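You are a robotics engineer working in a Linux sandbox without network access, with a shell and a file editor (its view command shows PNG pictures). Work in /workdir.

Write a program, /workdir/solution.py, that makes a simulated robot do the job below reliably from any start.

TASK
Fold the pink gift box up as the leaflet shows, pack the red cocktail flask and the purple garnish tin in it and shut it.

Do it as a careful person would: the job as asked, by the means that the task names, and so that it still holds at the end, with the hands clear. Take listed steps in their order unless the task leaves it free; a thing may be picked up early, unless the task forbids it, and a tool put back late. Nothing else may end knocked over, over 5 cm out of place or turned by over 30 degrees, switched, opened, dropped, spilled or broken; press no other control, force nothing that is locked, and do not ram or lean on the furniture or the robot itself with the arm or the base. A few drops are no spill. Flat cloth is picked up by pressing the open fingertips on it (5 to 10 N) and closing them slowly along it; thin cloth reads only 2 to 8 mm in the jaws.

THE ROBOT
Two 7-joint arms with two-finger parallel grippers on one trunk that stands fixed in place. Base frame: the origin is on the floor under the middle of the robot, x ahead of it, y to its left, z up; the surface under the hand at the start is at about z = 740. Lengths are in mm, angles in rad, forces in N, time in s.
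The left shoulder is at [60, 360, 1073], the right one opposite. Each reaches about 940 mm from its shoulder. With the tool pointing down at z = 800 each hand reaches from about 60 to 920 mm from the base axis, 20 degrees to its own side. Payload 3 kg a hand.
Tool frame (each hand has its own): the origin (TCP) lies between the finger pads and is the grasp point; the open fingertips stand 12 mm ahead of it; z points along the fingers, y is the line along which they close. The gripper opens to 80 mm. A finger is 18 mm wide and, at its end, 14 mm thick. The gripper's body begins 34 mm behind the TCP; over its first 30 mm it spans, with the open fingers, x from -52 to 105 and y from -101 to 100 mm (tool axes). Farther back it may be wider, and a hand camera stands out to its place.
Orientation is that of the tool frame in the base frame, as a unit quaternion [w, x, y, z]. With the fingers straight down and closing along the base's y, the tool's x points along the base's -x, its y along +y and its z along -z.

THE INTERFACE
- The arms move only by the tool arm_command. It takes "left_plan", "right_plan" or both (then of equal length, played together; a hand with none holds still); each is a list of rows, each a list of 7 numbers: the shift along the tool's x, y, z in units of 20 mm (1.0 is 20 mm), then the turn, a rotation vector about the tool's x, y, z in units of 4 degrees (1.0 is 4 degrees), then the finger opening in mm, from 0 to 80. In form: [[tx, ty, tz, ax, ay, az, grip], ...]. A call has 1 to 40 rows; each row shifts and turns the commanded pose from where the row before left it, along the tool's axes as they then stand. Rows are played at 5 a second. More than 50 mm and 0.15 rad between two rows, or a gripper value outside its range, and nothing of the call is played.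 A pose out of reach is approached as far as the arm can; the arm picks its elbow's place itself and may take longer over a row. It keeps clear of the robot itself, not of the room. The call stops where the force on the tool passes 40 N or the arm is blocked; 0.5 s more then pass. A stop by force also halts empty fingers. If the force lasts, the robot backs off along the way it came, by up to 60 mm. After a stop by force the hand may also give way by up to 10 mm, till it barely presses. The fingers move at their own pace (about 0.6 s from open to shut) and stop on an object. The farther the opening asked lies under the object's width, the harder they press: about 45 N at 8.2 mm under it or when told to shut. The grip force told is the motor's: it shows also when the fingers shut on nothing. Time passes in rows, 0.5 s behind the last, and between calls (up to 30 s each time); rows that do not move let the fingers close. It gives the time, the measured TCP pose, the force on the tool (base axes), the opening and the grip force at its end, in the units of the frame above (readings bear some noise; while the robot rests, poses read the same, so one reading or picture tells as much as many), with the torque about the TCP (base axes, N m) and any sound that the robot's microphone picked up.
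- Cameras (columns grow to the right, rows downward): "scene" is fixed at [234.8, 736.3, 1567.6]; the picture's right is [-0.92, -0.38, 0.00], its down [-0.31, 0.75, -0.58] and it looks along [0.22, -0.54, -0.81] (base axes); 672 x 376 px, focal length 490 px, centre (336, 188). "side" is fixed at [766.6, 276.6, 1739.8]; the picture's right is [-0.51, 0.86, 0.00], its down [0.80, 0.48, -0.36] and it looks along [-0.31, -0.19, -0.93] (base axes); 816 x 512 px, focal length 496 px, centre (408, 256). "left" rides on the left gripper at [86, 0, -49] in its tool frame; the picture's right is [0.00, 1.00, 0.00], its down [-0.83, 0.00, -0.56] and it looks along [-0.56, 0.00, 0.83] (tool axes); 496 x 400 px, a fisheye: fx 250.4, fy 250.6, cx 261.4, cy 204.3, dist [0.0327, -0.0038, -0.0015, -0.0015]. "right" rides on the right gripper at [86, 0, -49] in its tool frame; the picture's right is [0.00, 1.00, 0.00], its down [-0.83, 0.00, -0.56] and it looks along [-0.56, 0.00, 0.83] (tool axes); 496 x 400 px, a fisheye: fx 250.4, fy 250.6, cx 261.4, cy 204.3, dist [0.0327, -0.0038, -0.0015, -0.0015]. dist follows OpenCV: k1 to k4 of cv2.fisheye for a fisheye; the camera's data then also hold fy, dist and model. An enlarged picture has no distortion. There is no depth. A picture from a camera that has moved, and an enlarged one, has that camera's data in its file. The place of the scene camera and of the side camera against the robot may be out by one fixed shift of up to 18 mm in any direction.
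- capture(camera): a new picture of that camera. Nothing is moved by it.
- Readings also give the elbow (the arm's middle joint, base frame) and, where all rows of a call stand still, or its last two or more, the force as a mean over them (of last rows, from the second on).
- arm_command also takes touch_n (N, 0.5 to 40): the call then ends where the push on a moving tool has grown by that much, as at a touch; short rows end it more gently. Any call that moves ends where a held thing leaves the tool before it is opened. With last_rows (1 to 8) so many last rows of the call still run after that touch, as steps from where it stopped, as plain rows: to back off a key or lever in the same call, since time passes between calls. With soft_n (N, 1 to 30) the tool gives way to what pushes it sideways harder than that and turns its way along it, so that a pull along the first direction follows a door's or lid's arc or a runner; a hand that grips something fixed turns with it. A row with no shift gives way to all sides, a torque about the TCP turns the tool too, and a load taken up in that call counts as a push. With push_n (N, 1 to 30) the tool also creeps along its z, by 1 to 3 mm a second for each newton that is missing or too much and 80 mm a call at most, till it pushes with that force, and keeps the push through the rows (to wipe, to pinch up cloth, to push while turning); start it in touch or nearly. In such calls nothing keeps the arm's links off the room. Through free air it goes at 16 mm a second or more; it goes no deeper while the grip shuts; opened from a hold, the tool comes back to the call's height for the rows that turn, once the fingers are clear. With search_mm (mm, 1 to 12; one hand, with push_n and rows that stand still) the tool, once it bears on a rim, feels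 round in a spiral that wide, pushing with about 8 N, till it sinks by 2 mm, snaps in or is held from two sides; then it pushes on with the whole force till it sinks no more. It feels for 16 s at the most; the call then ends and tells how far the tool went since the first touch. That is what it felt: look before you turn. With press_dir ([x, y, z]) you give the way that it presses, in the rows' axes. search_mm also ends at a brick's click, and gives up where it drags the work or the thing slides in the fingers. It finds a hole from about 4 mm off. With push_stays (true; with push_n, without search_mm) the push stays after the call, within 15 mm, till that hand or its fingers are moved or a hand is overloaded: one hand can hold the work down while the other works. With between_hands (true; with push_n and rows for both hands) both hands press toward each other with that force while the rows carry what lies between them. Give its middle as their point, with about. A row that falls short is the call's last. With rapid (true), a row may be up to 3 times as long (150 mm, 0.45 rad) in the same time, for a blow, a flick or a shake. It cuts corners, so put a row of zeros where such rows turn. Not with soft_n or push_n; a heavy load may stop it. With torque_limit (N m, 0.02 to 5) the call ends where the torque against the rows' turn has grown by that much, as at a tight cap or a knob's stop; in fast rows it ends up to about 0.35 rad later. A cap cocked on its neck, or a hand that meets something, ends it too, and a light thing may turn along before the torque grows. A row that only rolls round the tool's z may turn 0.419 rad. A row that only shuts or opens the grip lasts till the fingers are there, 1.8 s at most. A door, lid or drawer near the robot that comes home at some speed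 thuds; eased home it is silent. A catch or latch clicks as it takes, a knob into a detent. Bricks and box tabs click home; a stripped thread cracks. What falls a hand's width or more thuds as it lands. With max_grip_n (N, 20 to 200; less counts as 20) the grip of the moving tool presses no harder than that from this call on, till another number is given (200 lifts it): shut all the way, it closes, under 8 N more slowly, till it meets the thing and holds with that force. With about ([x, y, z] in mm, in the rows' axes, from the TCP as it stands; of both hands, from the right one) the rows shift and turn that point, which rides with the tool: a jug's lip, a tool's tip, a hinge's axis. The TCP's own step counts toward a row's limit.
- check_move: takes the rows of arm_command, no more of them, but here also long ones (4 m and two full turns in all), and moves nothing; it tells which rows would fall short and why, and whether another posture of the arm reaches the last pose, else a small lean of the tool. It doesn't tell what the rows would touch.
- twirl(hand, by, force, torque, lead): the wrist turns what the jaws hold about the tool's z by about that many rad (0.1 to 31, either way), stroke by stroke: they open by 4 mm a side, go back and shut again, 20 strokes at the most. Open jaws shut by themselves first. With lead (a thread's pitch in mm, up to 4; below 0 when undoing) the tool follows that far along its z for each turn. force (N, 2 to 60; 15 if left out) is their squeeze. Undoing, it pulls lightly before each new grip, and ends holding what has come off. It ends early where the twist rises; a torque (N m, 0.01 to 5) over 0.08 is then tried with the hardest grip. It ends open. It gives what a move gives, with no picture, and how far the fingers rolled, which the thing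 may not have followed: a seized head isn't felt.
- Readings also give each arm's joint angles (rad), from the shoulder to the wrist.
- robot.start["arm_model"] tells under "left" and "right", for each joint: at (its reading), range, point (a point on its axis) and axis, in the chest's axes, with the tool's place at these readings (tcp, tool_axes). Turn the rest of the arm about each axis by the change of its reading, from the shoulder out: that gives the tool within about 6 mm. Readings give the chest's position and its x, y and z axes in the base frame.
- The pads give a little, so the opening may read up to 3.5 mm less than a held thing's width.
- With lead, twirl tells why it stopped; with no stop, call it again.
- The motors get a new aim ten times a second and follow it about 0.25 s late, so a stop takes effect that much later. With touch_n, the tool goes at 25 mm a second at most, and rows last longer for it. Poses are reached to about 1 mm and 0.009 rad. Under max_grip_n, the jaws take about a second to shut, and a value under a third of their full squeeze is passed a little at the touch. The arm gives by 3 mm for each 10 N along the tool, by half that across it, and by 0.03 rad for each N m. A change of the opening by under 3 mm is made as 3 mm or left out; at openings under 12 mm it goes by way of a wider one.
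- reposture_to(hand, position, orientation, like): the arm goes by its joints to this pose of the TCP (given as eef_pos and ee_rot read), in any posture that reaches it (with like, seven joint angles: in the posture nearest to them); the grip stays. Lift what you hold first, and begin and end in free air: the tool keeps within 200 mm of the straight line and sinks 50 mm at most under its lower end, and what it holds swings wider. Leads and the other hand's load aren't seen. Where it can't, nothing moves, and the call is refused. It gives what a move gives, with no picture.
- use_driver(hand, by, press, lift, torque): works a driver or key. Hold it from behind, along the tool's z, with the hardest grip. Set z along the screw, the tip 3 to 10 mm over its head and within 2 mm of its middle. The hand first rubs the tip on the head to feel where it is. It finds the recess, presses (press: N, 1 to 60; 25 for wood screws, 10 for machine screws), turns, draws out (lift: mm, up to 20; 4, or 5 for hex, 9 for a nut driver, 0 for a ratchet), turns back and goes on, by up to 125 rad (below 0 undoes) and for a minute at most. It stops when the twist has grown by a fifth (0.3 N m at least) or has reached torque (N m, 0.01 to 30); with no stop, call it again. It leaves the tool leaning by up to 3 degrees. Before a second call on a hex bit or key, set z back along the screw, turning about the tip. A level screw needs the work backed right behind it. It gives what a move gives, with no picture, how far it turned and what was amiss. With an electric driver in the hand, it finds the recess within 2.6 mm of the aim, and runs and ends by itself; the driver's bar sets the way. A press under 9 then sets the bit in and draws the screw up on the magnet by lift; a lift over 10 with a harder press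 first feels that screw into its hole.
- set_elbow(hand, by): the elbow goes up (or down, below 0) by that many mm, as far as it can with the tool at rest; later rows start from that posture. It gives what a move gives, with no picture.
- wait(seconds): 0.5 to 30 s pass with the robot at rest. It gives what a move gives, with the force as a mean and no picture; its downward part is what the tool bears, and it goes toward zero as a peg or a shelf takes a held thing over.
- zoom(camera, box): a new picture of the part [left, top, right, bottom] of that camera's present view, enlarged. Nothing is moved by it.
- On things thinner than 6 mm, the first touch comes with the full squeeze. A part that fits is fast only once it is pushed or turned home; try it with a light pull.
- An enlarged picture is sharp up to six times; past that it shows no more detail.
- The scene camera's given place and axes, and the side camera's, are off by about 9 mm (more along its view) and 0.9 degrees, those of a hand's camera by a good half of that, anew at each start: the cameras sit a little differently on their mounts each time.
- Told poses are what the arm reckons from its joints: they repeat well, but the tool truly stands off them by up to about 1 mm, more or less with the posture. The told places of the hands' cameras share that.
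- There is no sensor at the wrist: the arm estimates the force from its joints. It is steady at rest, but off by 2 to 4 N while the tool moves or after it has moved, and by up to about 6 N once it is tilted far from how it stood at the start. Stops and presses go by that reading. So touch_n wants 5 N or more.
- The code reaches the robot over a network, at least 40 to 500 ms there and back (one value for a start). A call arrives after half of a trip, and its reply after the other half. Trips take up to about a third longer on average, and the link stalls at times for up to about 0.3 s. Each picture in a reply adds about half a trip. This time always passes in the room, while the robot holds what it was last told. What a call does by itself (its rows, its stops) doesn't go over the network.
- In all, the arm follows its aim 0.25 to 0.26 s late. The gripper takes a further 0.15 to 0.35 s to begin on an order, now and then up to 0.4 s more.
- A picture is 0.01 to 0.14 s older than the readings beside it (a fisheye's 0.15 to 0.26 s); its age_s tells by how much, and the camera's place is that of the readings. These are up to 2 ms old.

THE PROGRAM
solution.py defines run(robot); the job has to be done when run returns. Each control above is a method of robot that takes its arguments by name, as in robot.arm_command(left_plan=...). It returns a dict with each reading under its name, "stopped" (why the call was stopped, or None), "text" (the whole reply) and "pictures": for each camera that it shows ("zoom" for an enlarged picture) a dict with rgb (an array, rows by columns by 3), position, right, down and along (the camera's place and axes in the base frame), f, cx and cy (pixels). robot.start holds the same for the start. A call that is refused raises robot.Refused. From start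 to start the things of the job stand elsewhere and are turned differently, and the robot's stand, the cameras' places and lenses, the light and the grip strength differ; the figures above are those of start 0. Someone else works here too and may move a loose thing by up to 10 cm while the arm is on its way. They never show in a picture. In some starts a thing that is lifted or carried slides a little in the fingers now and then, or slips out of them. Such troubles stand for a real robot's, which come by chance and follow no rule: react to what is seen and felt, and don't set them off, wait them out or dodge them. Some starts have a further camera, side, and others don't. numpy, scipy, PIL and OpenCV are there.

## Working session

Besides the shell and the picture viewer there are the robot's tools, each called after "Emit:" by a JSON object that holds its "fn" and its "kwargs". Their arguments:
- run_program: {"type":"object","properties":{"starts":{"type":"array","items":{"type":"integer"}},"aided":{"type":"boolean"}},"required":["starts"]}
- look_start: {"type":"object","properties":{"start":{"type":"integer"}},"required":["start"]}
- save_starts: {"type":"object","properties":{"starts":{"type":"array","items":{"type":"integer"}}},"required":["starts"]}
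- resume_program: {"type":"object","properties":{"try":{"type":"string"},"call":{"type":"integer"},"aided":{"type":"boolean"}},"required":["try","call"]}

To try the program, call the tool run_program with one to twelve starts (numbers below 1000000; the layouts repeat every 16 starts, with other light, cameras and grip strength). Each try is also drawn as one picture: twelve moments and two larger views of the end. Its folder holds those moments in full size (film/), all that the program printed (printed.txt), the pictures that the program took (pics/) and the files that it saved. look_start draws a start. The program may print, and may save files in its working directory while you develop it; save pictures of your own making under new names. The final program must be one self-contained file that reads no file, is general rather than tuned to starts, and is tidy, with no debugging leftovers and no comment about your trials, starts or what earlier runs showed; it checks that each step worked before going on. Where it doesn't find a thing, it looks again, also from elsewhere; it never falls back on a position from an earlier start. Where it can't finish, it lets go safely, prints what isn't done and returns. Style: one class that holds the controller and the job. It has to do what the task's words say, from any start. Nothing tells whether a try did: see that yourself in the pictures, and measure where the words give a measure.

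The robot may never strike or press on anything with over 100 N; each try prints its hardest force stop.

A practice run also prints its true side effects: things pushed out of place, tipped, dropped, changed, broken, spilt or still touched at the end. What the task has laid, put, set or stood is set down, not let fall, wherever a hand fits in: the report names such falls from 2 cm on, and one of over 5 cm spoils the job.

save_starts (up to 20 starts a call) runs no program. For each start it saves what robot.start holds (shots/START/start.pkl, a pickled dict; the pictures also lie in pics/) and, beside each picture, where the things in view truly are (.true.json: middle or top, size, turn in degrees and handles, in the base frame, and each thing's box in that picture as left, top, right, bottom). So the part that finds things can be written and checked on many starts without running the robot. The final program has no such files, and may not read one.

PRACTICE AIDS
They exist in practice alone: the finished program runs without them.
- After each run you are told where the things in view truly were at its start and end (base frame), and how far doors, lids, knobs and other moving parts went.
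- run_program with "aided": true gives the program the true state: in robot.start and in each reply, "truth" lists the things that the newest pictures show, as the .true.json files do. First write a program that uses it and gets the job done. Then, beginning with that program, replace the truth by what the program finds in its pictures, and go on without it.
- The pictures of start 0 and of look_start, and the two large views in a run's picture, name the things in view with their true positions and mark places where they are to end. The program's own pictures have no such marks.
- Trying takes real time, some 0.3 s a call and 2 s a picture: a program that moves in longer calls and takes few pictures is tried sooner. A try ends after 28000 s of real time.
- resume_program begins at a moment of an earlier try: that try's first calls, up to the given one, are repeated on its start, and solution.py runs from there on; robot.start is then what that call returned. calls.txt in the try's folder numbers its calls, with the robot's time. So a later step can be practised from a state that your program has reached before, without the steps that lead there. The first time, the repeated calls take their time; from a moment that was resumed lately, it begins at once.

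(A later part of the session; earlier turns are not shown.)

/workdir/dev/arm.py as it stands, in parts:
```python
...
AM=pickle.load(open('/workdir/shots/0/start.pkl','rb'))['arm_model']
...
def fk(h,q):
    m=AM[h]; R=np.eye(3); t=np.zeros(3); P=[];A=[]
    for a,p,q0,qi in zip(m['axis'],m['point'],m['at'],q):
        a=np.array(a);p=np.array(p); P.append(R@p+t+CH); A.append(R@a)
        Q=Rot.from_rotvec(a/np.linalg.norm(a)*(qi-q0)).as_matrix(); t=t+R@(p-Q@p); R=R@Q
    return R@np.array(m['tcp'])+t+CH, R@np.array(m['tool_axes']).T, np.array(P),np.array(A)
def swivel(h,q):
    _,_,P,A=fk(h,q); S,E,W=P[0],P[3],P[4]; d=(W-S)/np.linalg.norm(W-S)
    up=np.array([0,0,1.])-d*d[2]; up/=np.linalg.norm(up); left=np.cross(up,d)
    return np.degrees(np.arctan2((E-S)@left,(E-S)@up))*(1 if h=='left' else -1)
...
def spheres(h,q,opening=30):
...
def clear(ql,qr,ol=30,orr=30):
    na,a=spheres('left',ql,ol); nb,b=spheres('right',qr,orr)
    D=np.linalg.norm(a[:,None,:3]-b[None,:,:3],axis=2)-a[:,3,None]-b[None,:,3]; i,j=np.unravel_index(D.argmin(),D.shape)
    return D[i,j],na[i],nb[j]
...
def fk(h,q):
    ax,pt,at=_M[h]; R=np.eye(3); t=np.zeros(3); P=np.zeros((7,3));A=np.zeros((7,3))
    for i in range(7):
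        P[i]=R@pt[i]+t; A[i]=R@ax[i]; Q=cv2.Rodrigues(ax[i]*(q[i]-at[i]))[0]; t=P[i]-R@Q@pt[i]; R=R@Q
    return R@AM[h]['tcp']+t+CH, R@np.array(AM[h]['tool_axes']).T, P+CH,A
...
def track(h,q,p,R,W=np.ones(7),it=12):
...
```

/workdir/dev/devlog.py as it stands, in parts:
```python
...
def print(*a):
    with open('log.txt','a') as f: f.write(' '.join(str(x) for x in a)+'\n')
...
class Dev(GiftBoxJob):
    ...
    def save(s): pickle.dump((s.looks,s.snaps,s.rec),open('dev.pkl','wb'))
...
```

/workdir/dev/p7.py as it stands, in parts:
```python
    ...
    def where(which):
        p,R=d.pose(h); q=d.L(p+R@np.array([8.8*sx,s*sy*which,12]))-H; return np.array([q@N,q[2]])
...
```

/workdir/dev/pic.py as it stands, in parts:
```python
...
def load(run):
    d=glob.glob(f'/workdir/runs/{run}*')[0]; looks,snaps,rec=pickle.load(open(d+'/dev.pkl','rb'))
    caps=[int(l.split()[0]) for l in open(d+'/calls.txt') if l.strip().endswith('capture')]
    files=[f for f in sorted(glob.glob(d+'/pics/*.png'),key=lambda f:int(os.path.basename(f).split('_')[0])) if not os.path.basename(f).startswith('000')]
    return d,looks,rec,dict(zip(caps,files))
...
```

```bash
cd /workdir && cat dev/arm.py; python3 dev/trace.py 067_start32 366 398
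```

```text
# offline arm model (capsules)
import numpy as np, pickle
from scipy.spatial.transform import Rotation as Rot
from scipy.optimize import least_squares
AM=pickle.load(open('/workdir/shots/0/start.pkl','rb'))['arm_model']
CH=np.array([0,0,1073.])
def fk(h,q):
    m=AM[h]; R=np.eye(3); t=np.zeros(3); P=[];A=[]
    for a,p,q0,qi in zip(m['axis'],m['point'],m['at'],q):
        a=np.array(a);p=np.array(p); P.append(R@p+t+CH); A.append(R@a)
        Q=Rot.from_rotvec(a/np.linalg.norm(a)*(qi-q0)).as_matrix(); t=t+R@(p-Q@p); R=R@Q
    return R@np.array(m['tcp'])+t+CH, R@np.array(m['tool_axes']).T, np.array(P),np.array(A)
def swivel(h,q):
    _,_,P,A=fk(h,q); S,E,W=P[0],P[3],P[4]; d=(W-S)/np.linalg.norm(W-S)
    up=np.array([0,0,1.])-d*d[2]; up/=np.linalg.norm(up); left=np.cross(up,d)
    return np.degrees(np.arctan2((E-S)@left,(E-S)@up))*(1 if h=='left' else -1)
def ik(h,pose,sw,q0=None):
    p,R=pose; rg=np.array(AM[h]['range'])
    def f(q):
        x,M,_,_=fk(h,q); return np.r_[(x-p)/100,Rot.from_matrix(M@R.T).as_rotvec(),np.radians(swivel(h,q)-sw)*.3]
    best=None
    for q in ([q0] if q0 is not None else [])+[np.array([0,.5,0,1.8,0,.8,j]) for j in (-.8,-2.6,1)]:
        r=least_squares(f,np.clip(q,rg[:,0]+1e-3,rg[:,1]-1e-3),bounds=rg.T,xtol=1e-5,ftol=1e-6,max_nfev=60)
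        if best is None or r.cost<best.cost: best=r
        if best.cost<1e-6: break
    return best.x,np.linalg.norm(best.fun[:6])*100
def spheres(h,q,opening=30):
    x,M,P,A=fk(h,q); W=P[4]; z5=(W-P[3]); z5=A[4]*np.sign(A[4]@z5); y5=-A[5]; tz=M[:,2]; T=x-tz*207
    S=[]
    def cap(n,a,b,r):
        for s in np.linspace(0,1,int(np.linalg.norm(b-a)/10)+2): S.append((n,*(a+(b-a)*s),r))
    cap('upper',P[1]-A[1]*50,P[1]+A[1]*50,70); cap('upper',P[1],P[1]+A[2]*np.sign(A[2]@(P[3]-P[1]))*230,62); cap('base',P[1],P[1]-np.array([0,0,330.]),72)
    cap('elbow',P[3]-A[3]*50,P[3]+A[3]*50,62); cap('fore',W-z5*380,W-z5*215,57)
    cap('strap',W-z5*215+y5*25,W-z5*130+y5*78,38); cap('strap',W-z5*130+y5*78,W+y5*85,38); cap('motor',W+y5*40,W+y5*82,48)
    cap('l6',W,T,50); cap('l6',T,T-tz*38,46); cap('l7',T,T+tz*75,45)
    cap('l7b',T+tz*82,T+tz*82+(M[:,0]-M[:,1])*0,30)
    for zz,r in ((-78,28),(-56,22)): cap('hand',x+tz*zz-M[:,1]*(101-r),x+tz*zz+M[:,1]*(101-r),r+3)
    cap('cam',x-tz*70+M[:,0]*30,x-tz*55+M[:,0]*88,19)
    for s in (1,-1): cap('finger',x+M[:,1]*s*(opening/2+7)+tz*3,x+M[:,1]*s*(opening/2+13)-tz*30,10)
    return [s[0] for s in S],np.array([s[1:] for s in S])
def clear(ql,qr,ol=30,orr=30):
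    na,a=spheres('left',ql,ol); nb,b=spheres('right',qr,orr)
    D=np.linalg.norm(a[:,None,:3]-b[None,:,:3],axis=2)-a[:,3,None]-b[None,:,3]; i,j=np.unravel_index(D.argmin(),D.shape)
    return D[i,j],na[i],nb[j]
import cv2
_M={h:(np.array(AM[h]['axis'])/np.linalg.norm(AM[h]['axis'],axis=1,keepdims=True),np.array(AM[h]['point']),np.array(AM[h]['at'])) for h in AM}
def fk(h,q):
    ax,pt,at=_M[h]; R=np.eye(3); t=np.zeros(3); P=np.zeros((7,3));A=np.zeros((7,3))
    for i in range(7):
        P[i]=R@pt[i]+t; A[i]=R@ax[i]; Q=cv2.Rodrigues(ax[i]*(q[i]-at[i]))[0]; t=P[i]-R@Q@pt[i]; R=R@Q
    return R@AM[h]['tcp']+t+CH, R@np.array(AM[h]['tool_axes']).T, P+CH,A
RG=np.array(AM['left']['range'])
def track(h,q,p,R,W=np.ones(7),it=12):
    q=np.array(q,float)
    for _ in range(it):
        x,M,P,A=fk(h,q); e=np.r_[(p-x)/1000,cv2.Rodrigues(R@M.T)[0][:,0]*.3]
        if np.linalg.norm(e)<2e-4: break
        J=np.vstack([np.cross(A,x-P).T/1000,A.T*.3])*W
        for k in range(3):
            dq=W*(J.T@np.linalg.solve(J@J.T+1e-4*np.eye(6),e)); bad=((q+dq>RG[:,1])&(q>=RG[:,1]-1e-6))|((q+dq<RG[:,0])&(q<=RG[:,0]+1e-6))
            if not (bad&(np.abs(J).sum(0)>0)).any(): break
            J[:,bad]=0
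        q=np.clip(q+dq*min(1,.15/(np.abs(dq).max()+1e-9)),RG[:,0],RG[:,1])
    return q,np.linalg.norm(e)*1000
#367 658 fold_back/crease_wing r[-392.8   48.6  140.3] F[ 1 -1  1] g80.0 T(447,137,91) ri88 in91 ba41 s+90 be+87 s-89 fe-90 be-85 
#369 662 prise/travel r[-234.4  131.7    7.6] F[-1  0  1] g24.0 ba40 
#370 664 fold/prise r[-234.7  130.8   -2.2] F[0 0 1] g24.0  
#371 668 fold/prise r[-234.9  124.9   -0.5] F[-1 13  4] g23.9 d[-0.4  4.2 -0.1] be-86 
#372 670 fold/prise r[-236.8  109.3   27. ] F[-5 10  4] g24.2 d[-1.8  2.9 -0.2] T(446,136,92) w+47 be-85 
#373 675 crease_wing/fold r[-291.1   48.5   16.4] F[0 1 6] g80.0 T(445,137,92) w+154 
#374 692 fold/dwell  
#375 695 crease_wing/fold r[-285.    95.8   94.6] F[0 1 1] g80.0 ba39 w+92 
#376 696 fold_back/crease_wing r[-285.    96.    94.8] F[0 0 2] g80.0  
#377 697 release/rise l[-200.8  -45.    98.4] F[-1  2  1] g0.0 T(444,138,92) 
#379 701 look/travel r[-390.6   38.4  138.6] F[-1 -1  1] g80.0 d[-0.6 -1.6 -1.4]  
#382 703 travel/straighten l[-201.8  -43.2   98.6] F[-3  0  2] g0.0  
#384 707 approach/travel l[-195.8   45.2   77.4] F[-2  0  0] g0.0 fe+90 
#386 708 hold_lid/press l[-196.4   44.2   13.5] F[-2  1  1] g0.0 T(445,139,92) ba40 be-86 
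#387 710 hold_lid/press l[-196.3   44.8    8.5] F[-2  0  4] g0.0 T(446,140,91) ba42 
#388 712 hold_lid/press l[-196.3   44.9    8.2] F[-5 -2 17] g0.0 d[-1.4 -1.1  6.6] T(447,139,91) 
#389 714 hold_lid/press l[-196.2   44.9    8. ] F[-6 -2 30] g0.0 d[-2.2 -1.9 10.9] T(446,139,91) 
#391 717 fold_back/crease_wing r[-370.3 -121.   141. ] F[0 0 1] g80.0  
#392 718 travel/straighten r[-369.9 -120.3  141. ] F[0 1 1] g80.0  
#394 722 prise/travel r[-235.  -131.4   73.5] F[0 1 2] g23.8 d[-0.4 -0.4 67.2] T(446,142,91) ba41 stopped in row 11 (left hand): the force on the tool passed its limit at 50 N (the readings are from after the stop) (forearm on the other arm); the commanded pose is now the measured one
#395 723 stand_clear/let_go r[-234.2 -132.5   73.3] F[ 0 -1  1] g23.8 T(446,143,91) ba40 
#396 725 let_go/grip r[-234.4 -132.1   73.4] F[1 0 1] g35.8  
#397 726 stand_clear/let_go r[-231.  -131.8  153.8] F[1 1 2] g35.8 T(446,142,91) be-85 
#398 728 release/rise l[-200.    42.8   97.9] F[-3  1  0] g0.0 T(446,143,91) 
```

```bash
cd /workdir && cat > dev/armclear.py <<'EOF'
import sys,pickle,glob,numpy as np
sys.path.insert(0,'/workdir/dev')
from arm import *
np.set_printoptions(precision=2,suppress=True,linewidth=220)
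lim=float(sys.argv[2]) if len(sys.argv)>2 else 20
for d in sorted(glob.glob(f'/workdir/runs/{sys.argv[1]}*')):
    rec=pickle.load(open(d+'/dev.pkl','rb'))[2]; print(d[-11:]); grp={}
    for x in rec:
        r=x['r']; ql,qr=r['left_joint angles'],r['right_joint angles']
        if np.linalg.norm(np.array(r['left_eef_pos'])-r['right_eef_pos'])>450: continue
        k=clear(ql,qr,r['left_gripper_width'],r['right_gripper_width'])
        if k[0]<lim:
            g=(x['n']//12,k[1],k[2])
            if g not in grp or k[0]<grp[g][0]: grp[g]=(k[0],f"  #{x['n']} {'/'.join(x['who'].split('/')[-3:]):38} c{k[0]:.0f} {k[1]}-{k[2]} sw{swivel('left',ql):.0f},{swivel('right',qr):.0f} q3 {ql[2]:.2f},{qr[2]:.2f} {'STOP' if r['stopped'] else ''}")
    for g in grp.values(): print(g[1])
EOF
python3 dev/armclear.py 066 25; python3 dev/armclear.py 067 12
```

```text
066_start64
  #364 crease_wing/fold/dwell                 c3 hand-hand sw19,8 q3 0.52,0.37 
  #454 crease_wing/fold/dwell                 c3 hand-hand sw15,28 q3 0.46,0.79 
067_start32
  #179 _run_code/fold_ears/fold_ear           c10 motor-l7 sw-5,20 q3 -0.22,0.56 
  #180 fold_ears/fold_ear/dwell               c10 motor-l7 sw-5,20 q3 -0.22,0.56 
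  #248 _run_code/fold_front/raise_front       c6 hand-hand sw2,16 q3 0.26,0.48 
  #374 crease_wing/fold/dwell                 c8 hand-hand sw21,6 q3 0.54,0.27 
067_start33
  #262 _run_code/fold_front/raise_front       c5 hand-hand sw2,16 q3 0.13,0.46 
  #371 fold_back/crease_wing/fold             c11 hand-hand sw18,5 q3 0.45,0.21 
  #372 crease_wing/fold/dwell                 c11 hand-hand sw18,5 q3 0.45,0.21 
  #394 fold_back/crease_wing/fold             c10 hand-hand sw18,45 q3 0.50,0.98 
067_start35
  #352 fold_front/raise_front/dwell           c5 hand-hand sw0,16 q3 0.01,0.41 
  #455 fold_back/crease_wing/fold             c9 hand-hand sw15,4 q3 0.37,0.14 
  #456 crease_wing/fold/dwell                 c8 hand-hand sw15,4 q3 0.37,0.14 
  #479 crease_wing/fold/dwell                 c10 hand-hand sw18,44 q3 0.48,0.93 
067_start36
  #47 raise_near_side/fold/dwell             c11 hand-hand sw7,10 q3 0.21,0.19 
  #146 _run_code/fold_ears/fold_ear           c12 hand-hand sw3,18 q3 0.08,0.44 
  #213 fold_front/raise_front/dwell           c4 hand-hand sw-2,18 q3 -0.09,0.45 
  #319 fold_back/crease_wing/fold             c11 hand-hand sw12,4 q3 0.26,0.14 
  #404 fold_back/crease_wing/fold             c11 hand-hand sw16,27 q3 0.39,0.62 
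067_start37
  #209 fold_front/raise_front/dwell           c5 hand-hand sw1,16 q3 0.03,0.42 
  #316 crease_wing/fold/dwell                 c12 hand-hand sw1,5 q3 0.02,0.19 
  #339 fold_back/crease_wing/fold             c12 hand-hand sw11,47 q3 0.30,0.98 
067_start39
  #272 fold_front/raise_front/dwell           c5 hand-hand sw-1,18 q3 -0.04,0.44 
  #379 crease_wing/fold/dwell                 c9 hand-hand sw13,5 q3 0.27,0.15 
  #465 crease_wing/fold/dwell                 c6 hand-hand sw15,33 q3 0.36,0.72 
067_start44
  #163 _run_code/fold_ears/fold_ear           c7 motor-l7 sw-5,22 q3 -0.22,0.59 
  #233 fold_front/raise_front/dwell           c5 hand-hand sw3,15 q3 0.31,0.47 
  #342 crease_wing/fold/dwell                 c11 hand-hand sw21,6 q3 0.53,0.28 
  #422 crease_wing/fold/dwell                 c10 hand-hand sw24,21 q3 0.67,0.65 
067_start47
  #263 _run_code/fold_front/raise_front       c5 hand-hand sw1,16 q3 0.03,0.40 
  #264 fold_front/raise_front/dwell           c5 hand-hand sw1,16 q3 0.03,0.40 
  #369 crease_wing/fold/dwell                 c10 hand-hand sw13,7 q3 0.28,0.24 
  #456 fold_back/crease_wing/fold             c9 hand-hand sw12,42 q3 0.31,0.88 
```

```bash
cd /workdir && cat > /tmp/a.py <<'EOF'
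import sys,pickle,glob,numpy as np
sys.path.insert(0,'/workdir/dev')
from arm import *
np.set_printoptions(precision=2,suppress=True,linewidth=220)
for run,ns in (('067_start32',(391,392,394,419,420,422,540)),('067_start44',(359,360,362,389,415,416,417,418)),('066_start64',range(360,372)),('066_start64',range(444,455)),('067_start33',range(386,395)),('067_start37',range(331,340))):
    rec={x['n']:x for x in pickle.load(open(f'/workdir/runs/{run}/dev.pkl','rb'))[2]}; print(run)
    for n in ns:
        if n not in rec: continue
        x=rec[n]; r=x['r']; ql,qr=np.array(r['left_joint angles']),np.array(r['right_joint angles'])
        k=clear(ql,qr); o=f"  #{n} {'/'.join(x['who'].split('/')[-2:]):22} {ql} {qr} c{k[0]:.0f} {k[1]}-{k[2]}"
        if r['stopped']:
            q=qr; p,M=fk('right',qr)[:2]
            for dz in (20,40,60,67):
                q=track('right',q,p-[0,0,dz],M)[0]; k=clear(ql,q); o+=f" | {k[0]:.0f} {k[1]}-{k[2]}"
        print(o)
EOF
python3 /tmp/a.py
```

```text
067_start32
  #391 fold_back/crease_wing  [0.51 0.59 0.35 2.2  1.93 0.23 0.47] [ 0.02  0.24  0.26  2.28 -0.09  0.63  0.33] c109 motor-hand
  #392 travel/straighten      [0.51 0.59 0.36 2.2  1.92 0.23 0.48] [ 0.12  0.23  0.16  2.29 -0.05  0.63  0.3 ] c108 motor-hand
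  #394 prise/travel           [0.51 0.59 0.36 2.2  1.92 0.23 0.49] [-0.28  0.73  0.81  1.99 -0.78  0.79  0.94] c53 cam-cam | 49 cam-cam | 43 hand-cam | 37 hand-cam | 35 hand-cam
  #419 fold_back/crease_wing  [0.24 0.68 0.63 2.18 1.92 0.08 0.35] [ 0.44  0.22 -0.15  2.3   0.06  0.63  0.25] c99 motor-hand
  #420 travel/straighten      [0.24 0.68 0.63 2.18 1.92 0.08 0.34] [ 0.32  0.22 -0.03  2.3   0.01  0.63  0.28] c99 motor-hand
  #422 prise/travel           [0.24 0.68 0.63 2.18 1.92 0.08 0.35] [-0.25  0.68  0.78  2.01 -0.73  0.76  0.94] c53 motor-l7 | 49 motor-l6 | 45 hand-cam | 38 hand-cam | 36 hand-cam
  #540 prise/travel           [0.39 0.61 0.49 2.21 1.84 0.17 0.48] [-0.27  0.68  0.76  2.03 -0.74  0.74  0.96] c53 cam-cam | 48 hand-cam | 41 hand-cam | 37 hand-cam | 36 hand-cam
067_start44
  #359 fold_back/crease_wing  [0.5  0.6  0.37 2.19 1.91 0.22 0.49] [ 0.02  0.24  0.25  2.28 -0.11  0.63  0.33] c109 motor-hand
  #360 travel/straighten      [0.5  0.6  0.37 2.19 1.91 0.22 0.49] [ 0.1   0.24  0.17  2.28 -0.07  0.62  0.3 ] c109 motor-hand
  #362 prise/travel           [0.5  0.6  0.37 2.19 1.91 0.22 0.49] [-0.33  0.76  0.85  1.98 -0.83  0.81  0.95] c52 cam-cam | 49 cam-cam | 44 hand-cam | 38 hand-cam | 37 hand-cam
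  #389 prise/travel           [0.18 0.7  0.68 2.18 1.87 0.04 0.35] [-0.25  0.69  0.77  2.01 -0.74  0.76  0.95] c52 motor-l7 | 48 motor-l6 | 44 hand-hand | 38 hand-cam | 36 hand-cam
  #415 fold_back/crease_wing  [0.18 0.69 0.66 2.2  1.83 0.08 0.38] [ 0.15  0.22  0.13  2.31 -0.05  0.63  0.36] c103 motor-hand
  #417 prise/travel           [0.18 0.69 0.66 2.2  1.83 0.08 0.38] [-0.16  0.83  0.65  1.96 -0.84  0.66  1.03] c36 hand-cam
  #418 fold/prise             [0.18 0.69 0.66 2.2  1.83 0.08 0.38] [-0.16  0.84  0.64  1.96 -0.85  0.65  1.03] c37 hand-cam
066_start64
  #360 fold/prise             [0.25 0.71 0.52 2.1  1.38 0.16 0.82] [ 0.47  0.41  0.21  2.65 -0.75  0.14  1.42] c36 hand-hand
  #361 fold/prise             [0.25 0.71 0.52 2.1  1.38 0.16 0.82] [ 0.44  0.41  0.24  2.64 -0.73  0.16  1.37] c31 hand-hand
  #362 fold/prise             [0.24 0.71 0.52 2.1  1.39 0.15 0.81] [ 0.21  0.34  0.45  2.66 -0.66  0.23  1.23] c27 hand-hand
  #363 crease_wing/fold       [0.24 0.71 0.52 2.1  1.39 0.16 0.81] [ 0.1   0.39  0.37  2.6  -0.68  0.21  1.06] c3 hand-hand
  #364 fold/dwell             [0.24 0.71 0.52 2.1  1.39 0.16 0.81] [ 0.1   0.39  0.37  2.6  -0.68  0.21  1.06] c3 hand-hand
  #365 crease_wing/fold       [0.24 0.71 0.52 2.1  1.39 0.16 0.81] [-0.2   0.01  0.89  2.8  -0.01  0.34  0.64] c37 l6-hand
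  #366 fold_back/crease_wing  [0.24 0.71 0.52 2.1  1.39 0.16 0.81] [-0.2   0.01  0.89  2.8  -0.01  0.34  0.64] c36 l6-hand
  #367 release/rise           [0.29 0.44 0.45 2.23 1.19 0.3  1.14] [-0.2   0.01  0.89  2.8  -0.01  0.34  0.64] c24 hand-hand
  #369 look/travel            [0.29 0.44 0.45 2.23 1.19 0.3  1.13] [-0.07 -0.17  0.45  2.8   0.16  0.49 -0.61] c123 cam-hand
  #371 travel/straighten      [0.4  0.42 0.34 2.22 1.25 0.34 1.1 ] [-0.07 -0.17  0.45  2.8   0.16  0.49 -0.61] c124 cam-hand
066_start64
  #444 hold_lid/press         [0.39 0.61 0.46 2.21 1.89 0.19 0.45] [ 0.41 -0.16 -0.1   2.81 -0.03  0.5  -0.46] c114 cam-hand
  #446 fold_back/crease_wing  [0.39 0.61 0.46 2.21 1.89 0.19 0.45] [ 0.39  0.21 -0.11  2.32  0.04  0.62  0.29] c109 motor-hand
  #447 travel/straighten      [0.39 0.61 0.46 2.21 1.89 0.19 0.45] [ 0.2   0.21  0.08  2.32 -0.03  0.62  0.34] c108 motor-hand
  #449 prise/travel           [0.39 0.61 0.46 2.21 1.89 0.19 0.45] [-0.26  0.9   0.77  1.94 -0.97  0.74  1.1 ] c31 hand-cam
  #450 fold/prise             [0.39 0.61 0.46 2.21 1.89 0.19 0.45] [-0.24  0.91  0.76  1.93 -0.99  0.73  1.11] c30 hand-cam
  #451 fold/prise             [0.39 0.61 0.46 2.21 1.88 0.19 0.45] [-0.24  0.89  0.75  1.96 -1.    0.71  1.14] c30 hand-cam
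  #452 fold/prise             [0.39 0.61 0.46 2.21 1.88 0.19 0.46] [-0.3   0.81  0.81  2.04 -0.96  0.7   1.18] c27 cam-cam
  #453 crease_wing/fold       [0.39 0.61 0.46 2.21 1.89 0.19 0.45] [-0.41  0.7   0.79  2.29 -1.04  0.56  1.25] c4 hand-hand
  #454 fold/dwell             [0.39 0.61 0.46 2.21 1.89 0.19 0.45] [-0.41  0.7   0.79  2.29 -1.04  0.56  1.25] c3 hand-hand
067_start33
  #386 hold_lid/press         [0.28 0.68 0.5  2.12 1.63 0.15 0.65] [ 0.12  0.01  0.19  2.59 -0.01  0.54 -0.52] c101 motor-hand
  #388 fold_back/crease_wing  [0.28 0.68 0.5  2.12 1.63 0.15 0.65] [ 0.2   0.39  0.08  2.03 -0.05  0.72  0.26] c120 motor-hand
  #390 prise/travel           [0.28 0.68 0.5  2.12 1.63 0.15 0.65] [-0.32  1.15  0.95  1.67 -1.15  0.97  0.98] c36 hand-hand
  #391 fold/prise             [0.28 0.68 0.5  2.12 1.63 0.15 0.65] [-0.31  1.16  0.94  1.66 -1.14  0.97  0.97] c37 hand-hand
  #392 fold/prise             [0.28 0.68 0.5  2.13 1.62 0.15 0.66] [-0.32  1.14  0.93  1.7  -1.15  0.95  1.  ] c34 hand-hand
  #393 fold/prise             [0.28 0.68 0.5  2.13 1.62 0.15 0.65] [-0.38  1.08  0.98  1.79 -1.11  0.94  1.06] c30 hand-hand
  #394 crease_wing/fold       [0.28 0.68 0.5  2.13 1.63 0.15 0.65] [-0.56  0.98  0.98  2.06 -1.19  0.83  1.11] c10 hand-hand
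067_start37
  #331 hold_lid/press         [0.4  0.67 0.3  2.08 1.45 0.29 0.82] [ 0.11  0.11  0.19  2.47 -0.04  0.57 -0.47] c96 motor-hand
  #333 fold_back/crease_wing  [0.4  0.67 0.3  2.08 1.45 0.29 0.82] [ 0.22  0.49  0.06  1.87 -0.04  0.79  0.27] c137 motor-hand
  #335 prise/travel           [0.4  0.67 0.3  2.08 1.45 0.29 0.82] [-0.18  1.15  0.83  1.49 -0.98  0.96  0.88] c36 hand-cam
  #336 fold/prise             [0.4  0.67 0.3  2.08 1.45 0.29 0.82] [-0.17  1.16  0.82  1.47 -0.98  0.96  0.87] c37 hand-cam
  #337 fold/prise             [0.4  0.67 0.3  2.08 1.44 0.29 0.82] [-0.22  1.18  0.87  1.51 -1.06  0.97  0.92] c32 hand-hand
  #338 fold/prise             [0.4  0.67 0.3  2.08 1.44 0.3  0.82] [-0.31  1.15  0.97  1.61 -1.1   1.01  1.01] c30 hand-hand
  #339 crease_wing/fold       [0.4  0.67 0.3  2.08 1.45 0.29 0.82] [-0.51  1.05  0.98  1.91 -1.18  0.9   1.09] c12 hand-hand
```

```bash
cd /workdir && cat > /tmp/a.py <<'EOF'
import sys,pickle,glob,numpy as np
sys.path.insert(0,'/workdir/dev')
from arm import *
np.set_printoptions(precision=2,suppress=True,linewidth=220)
def pairs(ql,qr,k=3):
    na,a=spheres('left',ql); nb,b=spheres('right',qr)
    D=np.linalg.norm(a[:,None,:3]-b[None,:,:3],axis=2)-a[:,3,None]-b[None,:,3]; o={}
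    for i,j in zip(*np.where(D<70)): o[na[i]+'-'+nb[j]]=min(o.get(na[i]+'-'+nb[j],99),round(D[i,j]))
    return sorted(o.items(),key=lambda x:x[1])[:k]
if __name__=='__main__':
  for run,n0,n1 in (('067_start32',392,394),('067_start32',420,422),('067_start44',360,362),('067_start44',415,417),('066_start64',447,449),('067_start33',388,390),('067_start37',333,335)):
    rec={x['n']:x for x in pickle.load(open(f'/workdir/runs/{run}/dev.pkl','rb'))[2]}; print(run,n1,bool(rec[n1]['r']['stopped']))
    r=rec[n0]['r']; ql,q=np.array(r['left_joint angles']),np.array(r['right_joint angles'])
    p0,M=fk('right',q)[:2]; p1=fk('right',rec[n1]['r']['right_joint angles'])[0]
    for p in [np.array([*(p0+(p1-p0)*t)[:2],z]) for t,z in ((.5,920),(1,920),(1,880),(1,840),(1,800),(1,760))]:
        q=track('right',q,p,M)[0]; print('   ',p[2],q,pairs(ql,q))
EOF
python3 /tmp/a.py; grep -n "" runs/067_start32/calls.txt | sed -n 392,396p | cut -c1-900
```

```text
067_start32 394 True
    920.0 [ 0.2   0.24  0.2   2.18 -0.06  0.72  0.42] []
    920.0 [ 0.28  0.33  0.23  2.05 -0.1   0.77  0.55] [('motor-cam', 22), ('strap-cam', 30), ('motor-hand', 66)]
    880.0 [ 0.29  0.4   0.21  2.06 -0.12  0.69  0.57] [('motor-cam', 38), ('strap-cam', 46), ('motor-l6', 65)]
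    840.0 [ 0.3   0.49  0.2   2.06 -0.15  0.61  0.58] [('motor-l6', 47), ('strap-l6', 55), ('cam-cam', 59)]
    800.0 [ 0.31  0.57  0.18  2.04 -0.18  0.54  0.6 ] [('motor-l6', 39), ('hand-cam', 44), ('strap-l6', 47)]
    760.0 [ 0.33  0.66  0.15  2.02 -0.2   0.47  0.62] [('hand-cam', 31), ('motor-l6', 43), ('hand-hand', 43)]
067_start32 422 True
    920.0 [ 0.39  0.23  0.01  2.19 -0.    0.73  0.4 ] [('motor-hand', 60), ('strap-hand', 67)]
    920.0 [ 0.46  0.32  0.05  2.05 -0.02  0.77  0.51] [('motor-cam', 15), ('strap-cam', 23), ('motor-hand', 50)]
    880.0 [ 0.46  0.4   0.04  2.06 -0.03  0.69  0.52] [('motor-cam', 31), ('strap-cam', 39), ('motor-hand', 54)]
    840.0 [ 0.46  0.48  0.04  2.06 -0.03  0.61  0.52] [('motor-l6', 39), ('strap-l6', 47), ('motor-l7', 54)]
    800.0 [ 0.47  0.56  0.04  2.05 -0.04  0.54  0.53] [('motor-l6', 28), ('strap-l6', 36), ('hand-cam', 44)]
    760.0 [ 0.47  0.66  0.03  2.02 -0.04  0.47  0.53] [('motor-l6', 29), ('hand-cam', 32), ('strap-l6', 37)]
067_start44 362 True
    920.0 [ 0.18  0.25  0.21  2.17 -0.08  0.72  0.43] []
    920.0 [ 0.26  0.33  0.24  2.05 -0.12  0.76  0.55] [('motor-cam', 22), ('strap-cam', 30), ('motor-hand', 65)]
    880.0 [ 0.27  0.41  0.22  2.06 -0.15  0.68  0.57] [('motor-cam', 39), ('strap-cam', 47), ('motor-l6', 65)]
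    840.0 [ 0.28  0.49  0.21  2.06 -0.18  0.61  0.59] [('motor-l6', 47), ('strap-l6', 55), ('cam-cam', 56)]
    800.0 [ 0.3   0.58  0.18  2.04 -0.2   0.54  0.61] [('motor-l6', 39), ('hand-cam', 45), ('cam-cam', 46)]
    760.0 [ 0.32  0.67  0.16  2.01 -0.23  0.47  0.63] [('hand-cam', 33), ('hand-hand', 41), ('motor-l6', 43)]
067_start44 417 False
    920.0 [ 0.23  0.23  0.17  2.19 -0.06  0.73  0.48] [('motor-hand', 63)]
    920.0 [ 0.31  0.33  0.2   2.05 -0.09  0.78  0.6 ] [('motor-cam', 17), ('strap-cam', 25), ('motor-hand', 52)]
    880.0 [ 0.32  0.4   0.19  2.06 -0.11  0.69  0.61] [('motor-cam', 32), ('strap-cam', 41), ('motor-hand', 56)]
    840.0 [ 0.33  0.48  0.18  2.06 -0.14  0.62  0.63] [('motor-l6', 48), ('strap-l6', 55), ('motor-l7', 56)]
    800.0 [ 0.34  0.57  0.16  2.04 -0.16  0.54  0.65] [('motor-l6', 38), ('hand-cam', 45), ('strap-l6', 46)]
    760.0 [ 0.35  0.66  0.14  2.02 -0.18  0.48  0.66] [('hand-cam', 32), ('motor-l6', 40), ('hand-hand', 42)]
066_start64 449 False
    920.0 [ 0.28  0.23  0.12  2.2  -0.04  0.72  0.47] [('motor-hand', 69)]
    920.0 [ 0.36  0.33  0.16  2.05 -0.07  0.77  0.59] [('motor-cam', 14), ('strap-cam', 22), ('motor-hand', 61)]
    880.0 [ 0.36  0.4   0.15  2.06 -0.09  0.69  0.61] [('motor-cam', 31), ('strap-cam', 40), ('motor-l7', 60)]
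    840.0 [ 0.37  0.48  0.14  2.06 -0.11  0.61  0.62] [('motor-l6', 43), ('strap-l6', 51), ('cam-cam', 55)]
    800.0 [ 0.38  0.57  0.12  2.04 -0.12  0.54  0.63] [('motor-l6', 34), ('hand-cam', 40), ('strap-l6', 42)]
    760.0 [ 0.39  0.66  0.11  2.02 -0.14  0.47  0.64] [('hand-cam', 28), ('motor-l6', 37), ('hand-hand', 42)]
067_start33 390 False
    920.0 [ 0.28  0.41  0.11  1.92 -0.07  0.81  0.37] []
    920.0 [ 0.36  0.49  0.13  1.79 -0.09  0.86  0.48] [('motor-cam', 33), ('strap-cam', 41)]
    880.0 [ 0.37  0.55  0.12  1.8  -0.1   0.79  0.49] [('motor-cam', 49), ('strap-cam', 57), ('motor-l6', 64)]
    840.0 [ 0.37  0.63  0.11  1.8  -0.11  0.72  0.5 ] [('motor-l6', 46), ('strap-l6', 53), ('cam-cam', 56)]
    800.0 [ 0.38  0.7   0.1   1.78 -0.12  0.66  0.5 ] [('motor-l6', 38), ('strap-l6', 45), ('hand-cam', 45)]
    760.0 [ 0.39  0.79  0.09  1.76 -0.13  0.6   0.51] [('hand-cam', 32), ('motor-l6', 41), ('hand-hand', 41)]
067_start37 335 False
    920.0 [ 0.3   0.51  0.08  1.75 -0.05  0.88  0.38] []
    920.0 [ 0.38  0.6   0.1   1.6  -0.06  0.94  0.48] [('motor-cam', 49), ('strap-cam', 56)]
    880.0 [ 0.38  0.66  0.09  1.61 -0.07  0.87  0.48] [('motor-cam', 62)]
    840.0 [ 0.39  0.73  0.09  1.61 -0.08  0.8   0.48] [('cam-cam', 58), ('motor-l6', 59), ('strap-l6', 66)]
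    800.0 [ 0.39  0.81  0.08  1.59 -0.08  0.74  0.49] [('hand-cam', 46), ('cam-cam', 48), ('motor-l6', 51)]
    760.0 [ 0.39  0.89  0.08  1.56 -0.09  0.69  0.49] [('hand-cam', 33), ('hand-hand', 42), ('motor-l6', 53)]
392:392 717.8 s reposture_to
393:393 718.1 s check_move
394:394 722.4 s arm_command
395:395 723.4 s arm_command
396:396 724.9 s arm_command
```

```bash
cd /workdir && python3 - <<'EOF'
import sys; sys.path.insert(0,'dev')
from arm import *
np.set_printoptions(precision=2,suppress=True,linewidth=220)
for h in AM:
    print(h); print(np.array(AM[h]['at'])); print(np.array(AM[h]['axis']).tolist()); print(np.array(AM[h]['point']).round().tolist()); print(AM[h]['range'])
rec={x['n']:x for x in pickle.load(open(f'/workdir/runs/067_start32/dev.pkl','rb'))[2]}
r=rec[394]['r']
for h in AM:
    x,M,P,A=fk(h,r[h+'_joint angles']); print(h,x,'E',P[3],'W',P[4],'y5',-A[5],'T',x-207*M[:,2])
EOF
ls runs/067_start32/film; ls runs/067_start32/pics | sed -n 1,5p
```

```text
left
[ 0.04 -0.43  0.02  2.55  0.01  1.02  0.05]
[[0.0, 0.0, -1.0], [0.0395, 0.9992, 0.0], [0.4144, -0.0164, -0.9099], [0.0568, 0.9984, 0.0079], [-0.8496, 0.0442, 0.5256], [0.0517, 0.9987, -0.0004], [0.0007, 0.0004, 1.0]]
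[[60.0, 360.0, 0.0], [60.0, 360.0, 0.0], [-71.0, 365.0, 288.0], [4.0, 361.0, 322.0], [374.0, 341.0, 190.0], [374.0, 341.0, 190.0], [461.0, 336.0, 83.0]]
[[-2.86234, 2.86234], [-1.72788, 1.72788], [-2.86234, 2.86234], [0.10472, 3.03687], [-2.86234, 2.86234], [-0.57596, 3.12414], [-3.64774, 2.07694]]
right
[ 0.47  0.03  0.07  2.26 -0.    0.85  0.55]
[[0.0, 0.0, 1.0], [-0.4533, 0.8914, 0.0], [0.0232, 0.0118, 0.9997], [-0.5186, 0.855, 0.0019], [0.6421, 0.391, -0.6594], [-0.5203, 0.854, -0.0003], [0.0003, -0.0001, -1.0]]
[[60.0, -360.0, 0.0], [60.0, -360.0, 0.0], [67.0, -356.0, 316.0], [138.0, -314.0, 314.0], [431.0, -135.0, 123.0], [431.0, -135.0, 123.0], [506.0, -90.0, 16.0]]
[[-2.86234, 2.86234], [-1.72788, 1.72788], [-2.86234, 2.86234], [0.10472, 3.03687], [-2.86234, 2.86234], [-0.57596, 3.12414], [-3.64774, 2.07694]]
left [406.06 -37.37 758.12] E [ 256.14  217.84 1292.11] W [361.4   16.19 971.9 ] y5 [ 0.89 -0.36  0.28] T [401.04  81.17 927.74]
right [580.64 -77.15 826.03] E [ 318.9  -373.17 1271.71] W [ 535.   -145.76 1035.35] y5 [ 0.84 -0.54  0.01] T [ 582.25  -71.54 1032.95]
00_0s.png
01_41s.png
02_74s.png
03_114s.png
04_161s.png
05_231s.png
06_295s.png
07_427s.png
08_594s.png
09_736s.png
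10_866s.png
11_979s.png
000_left.json
000_left.png
000_right.json
000_right.png
000_scene.json
```

View /workdir/runs/067_start32/film.png

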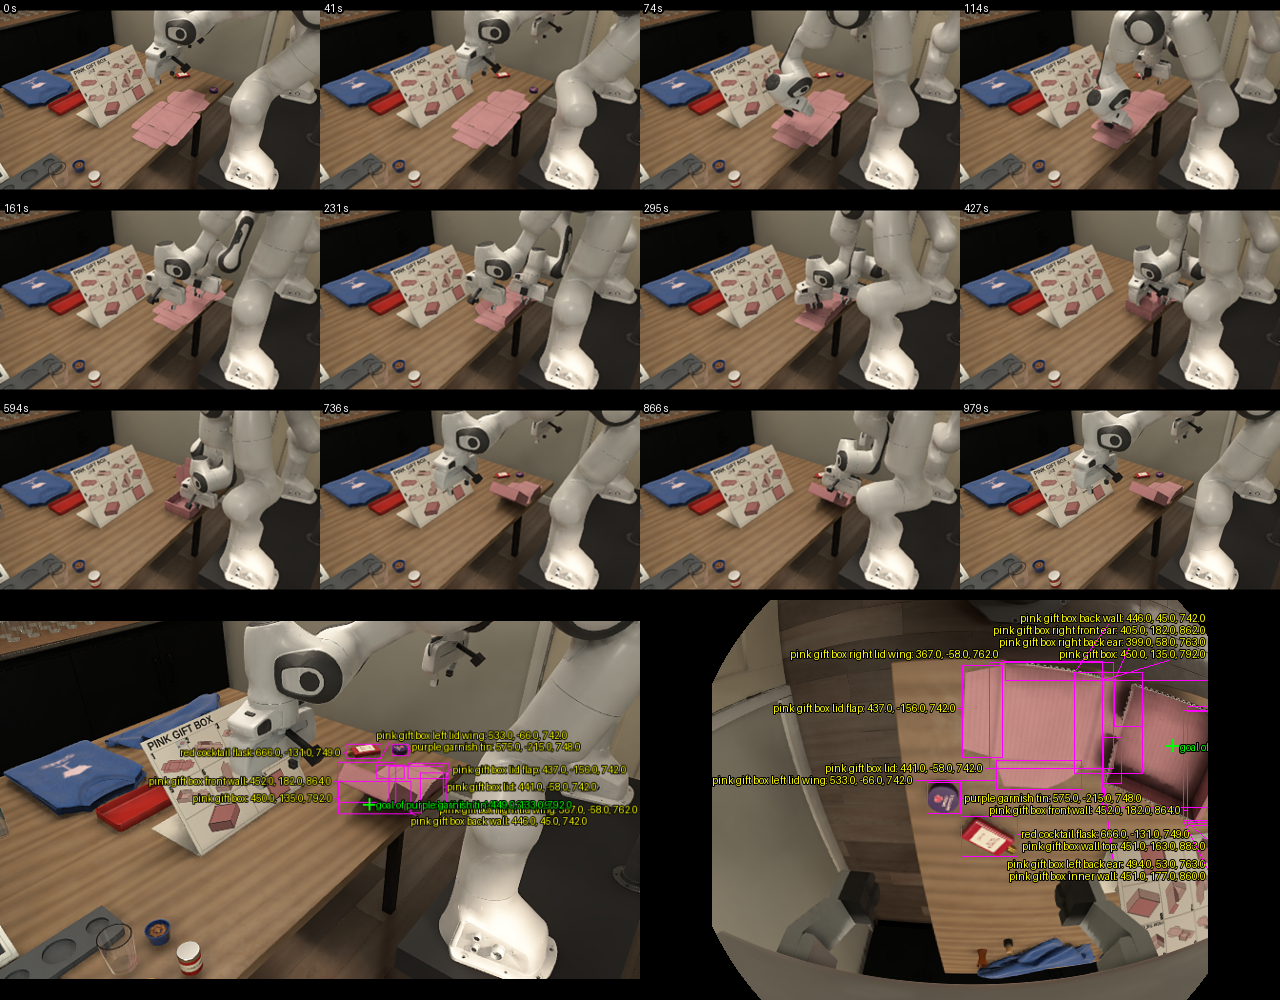

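```bash
cd /workdir && python3 - <<'EOF'
import sys,json; sys.path.insert(0,'dev')
from arm import *
from PIL import Image
st=pickle.load(open('shots/0/start.pkl','rb')); out=[]
for cam in ('side','scene'):
    p=st['pictures'][cam]; im=cv2.resize(np.array(p['rgb']),None,fx=1.5,fy=1.5)
    for h in AM:
        x,M,P,A=fk(h,st[h+'_joint angles'])
        for pt,c in ((P[4],(0,255,0)),(P[4]-A[5]*85,(255,0,0)),(P[3],(0,0,255))):
            d=pt-np.array(p['position']); u=p['cx']+p['f']*(d@p['right'])/(d@p['along']); v=p['cy']+p['f']*(d@p['down'])/(d@p['along'])
            cv2.circle(im,(int(u*1.5),int(v*1.5)),6,c,-1)
    out.append(im)
W=max(o.shape[1] for o in out); Image.fromarray(np.vstack([np.pad(o,((0,0),(0,W-o.shape[1]),(0,0))) for o in out])).save('/tmp/armcheck.png')
EOF
```

```text
(no output)
```

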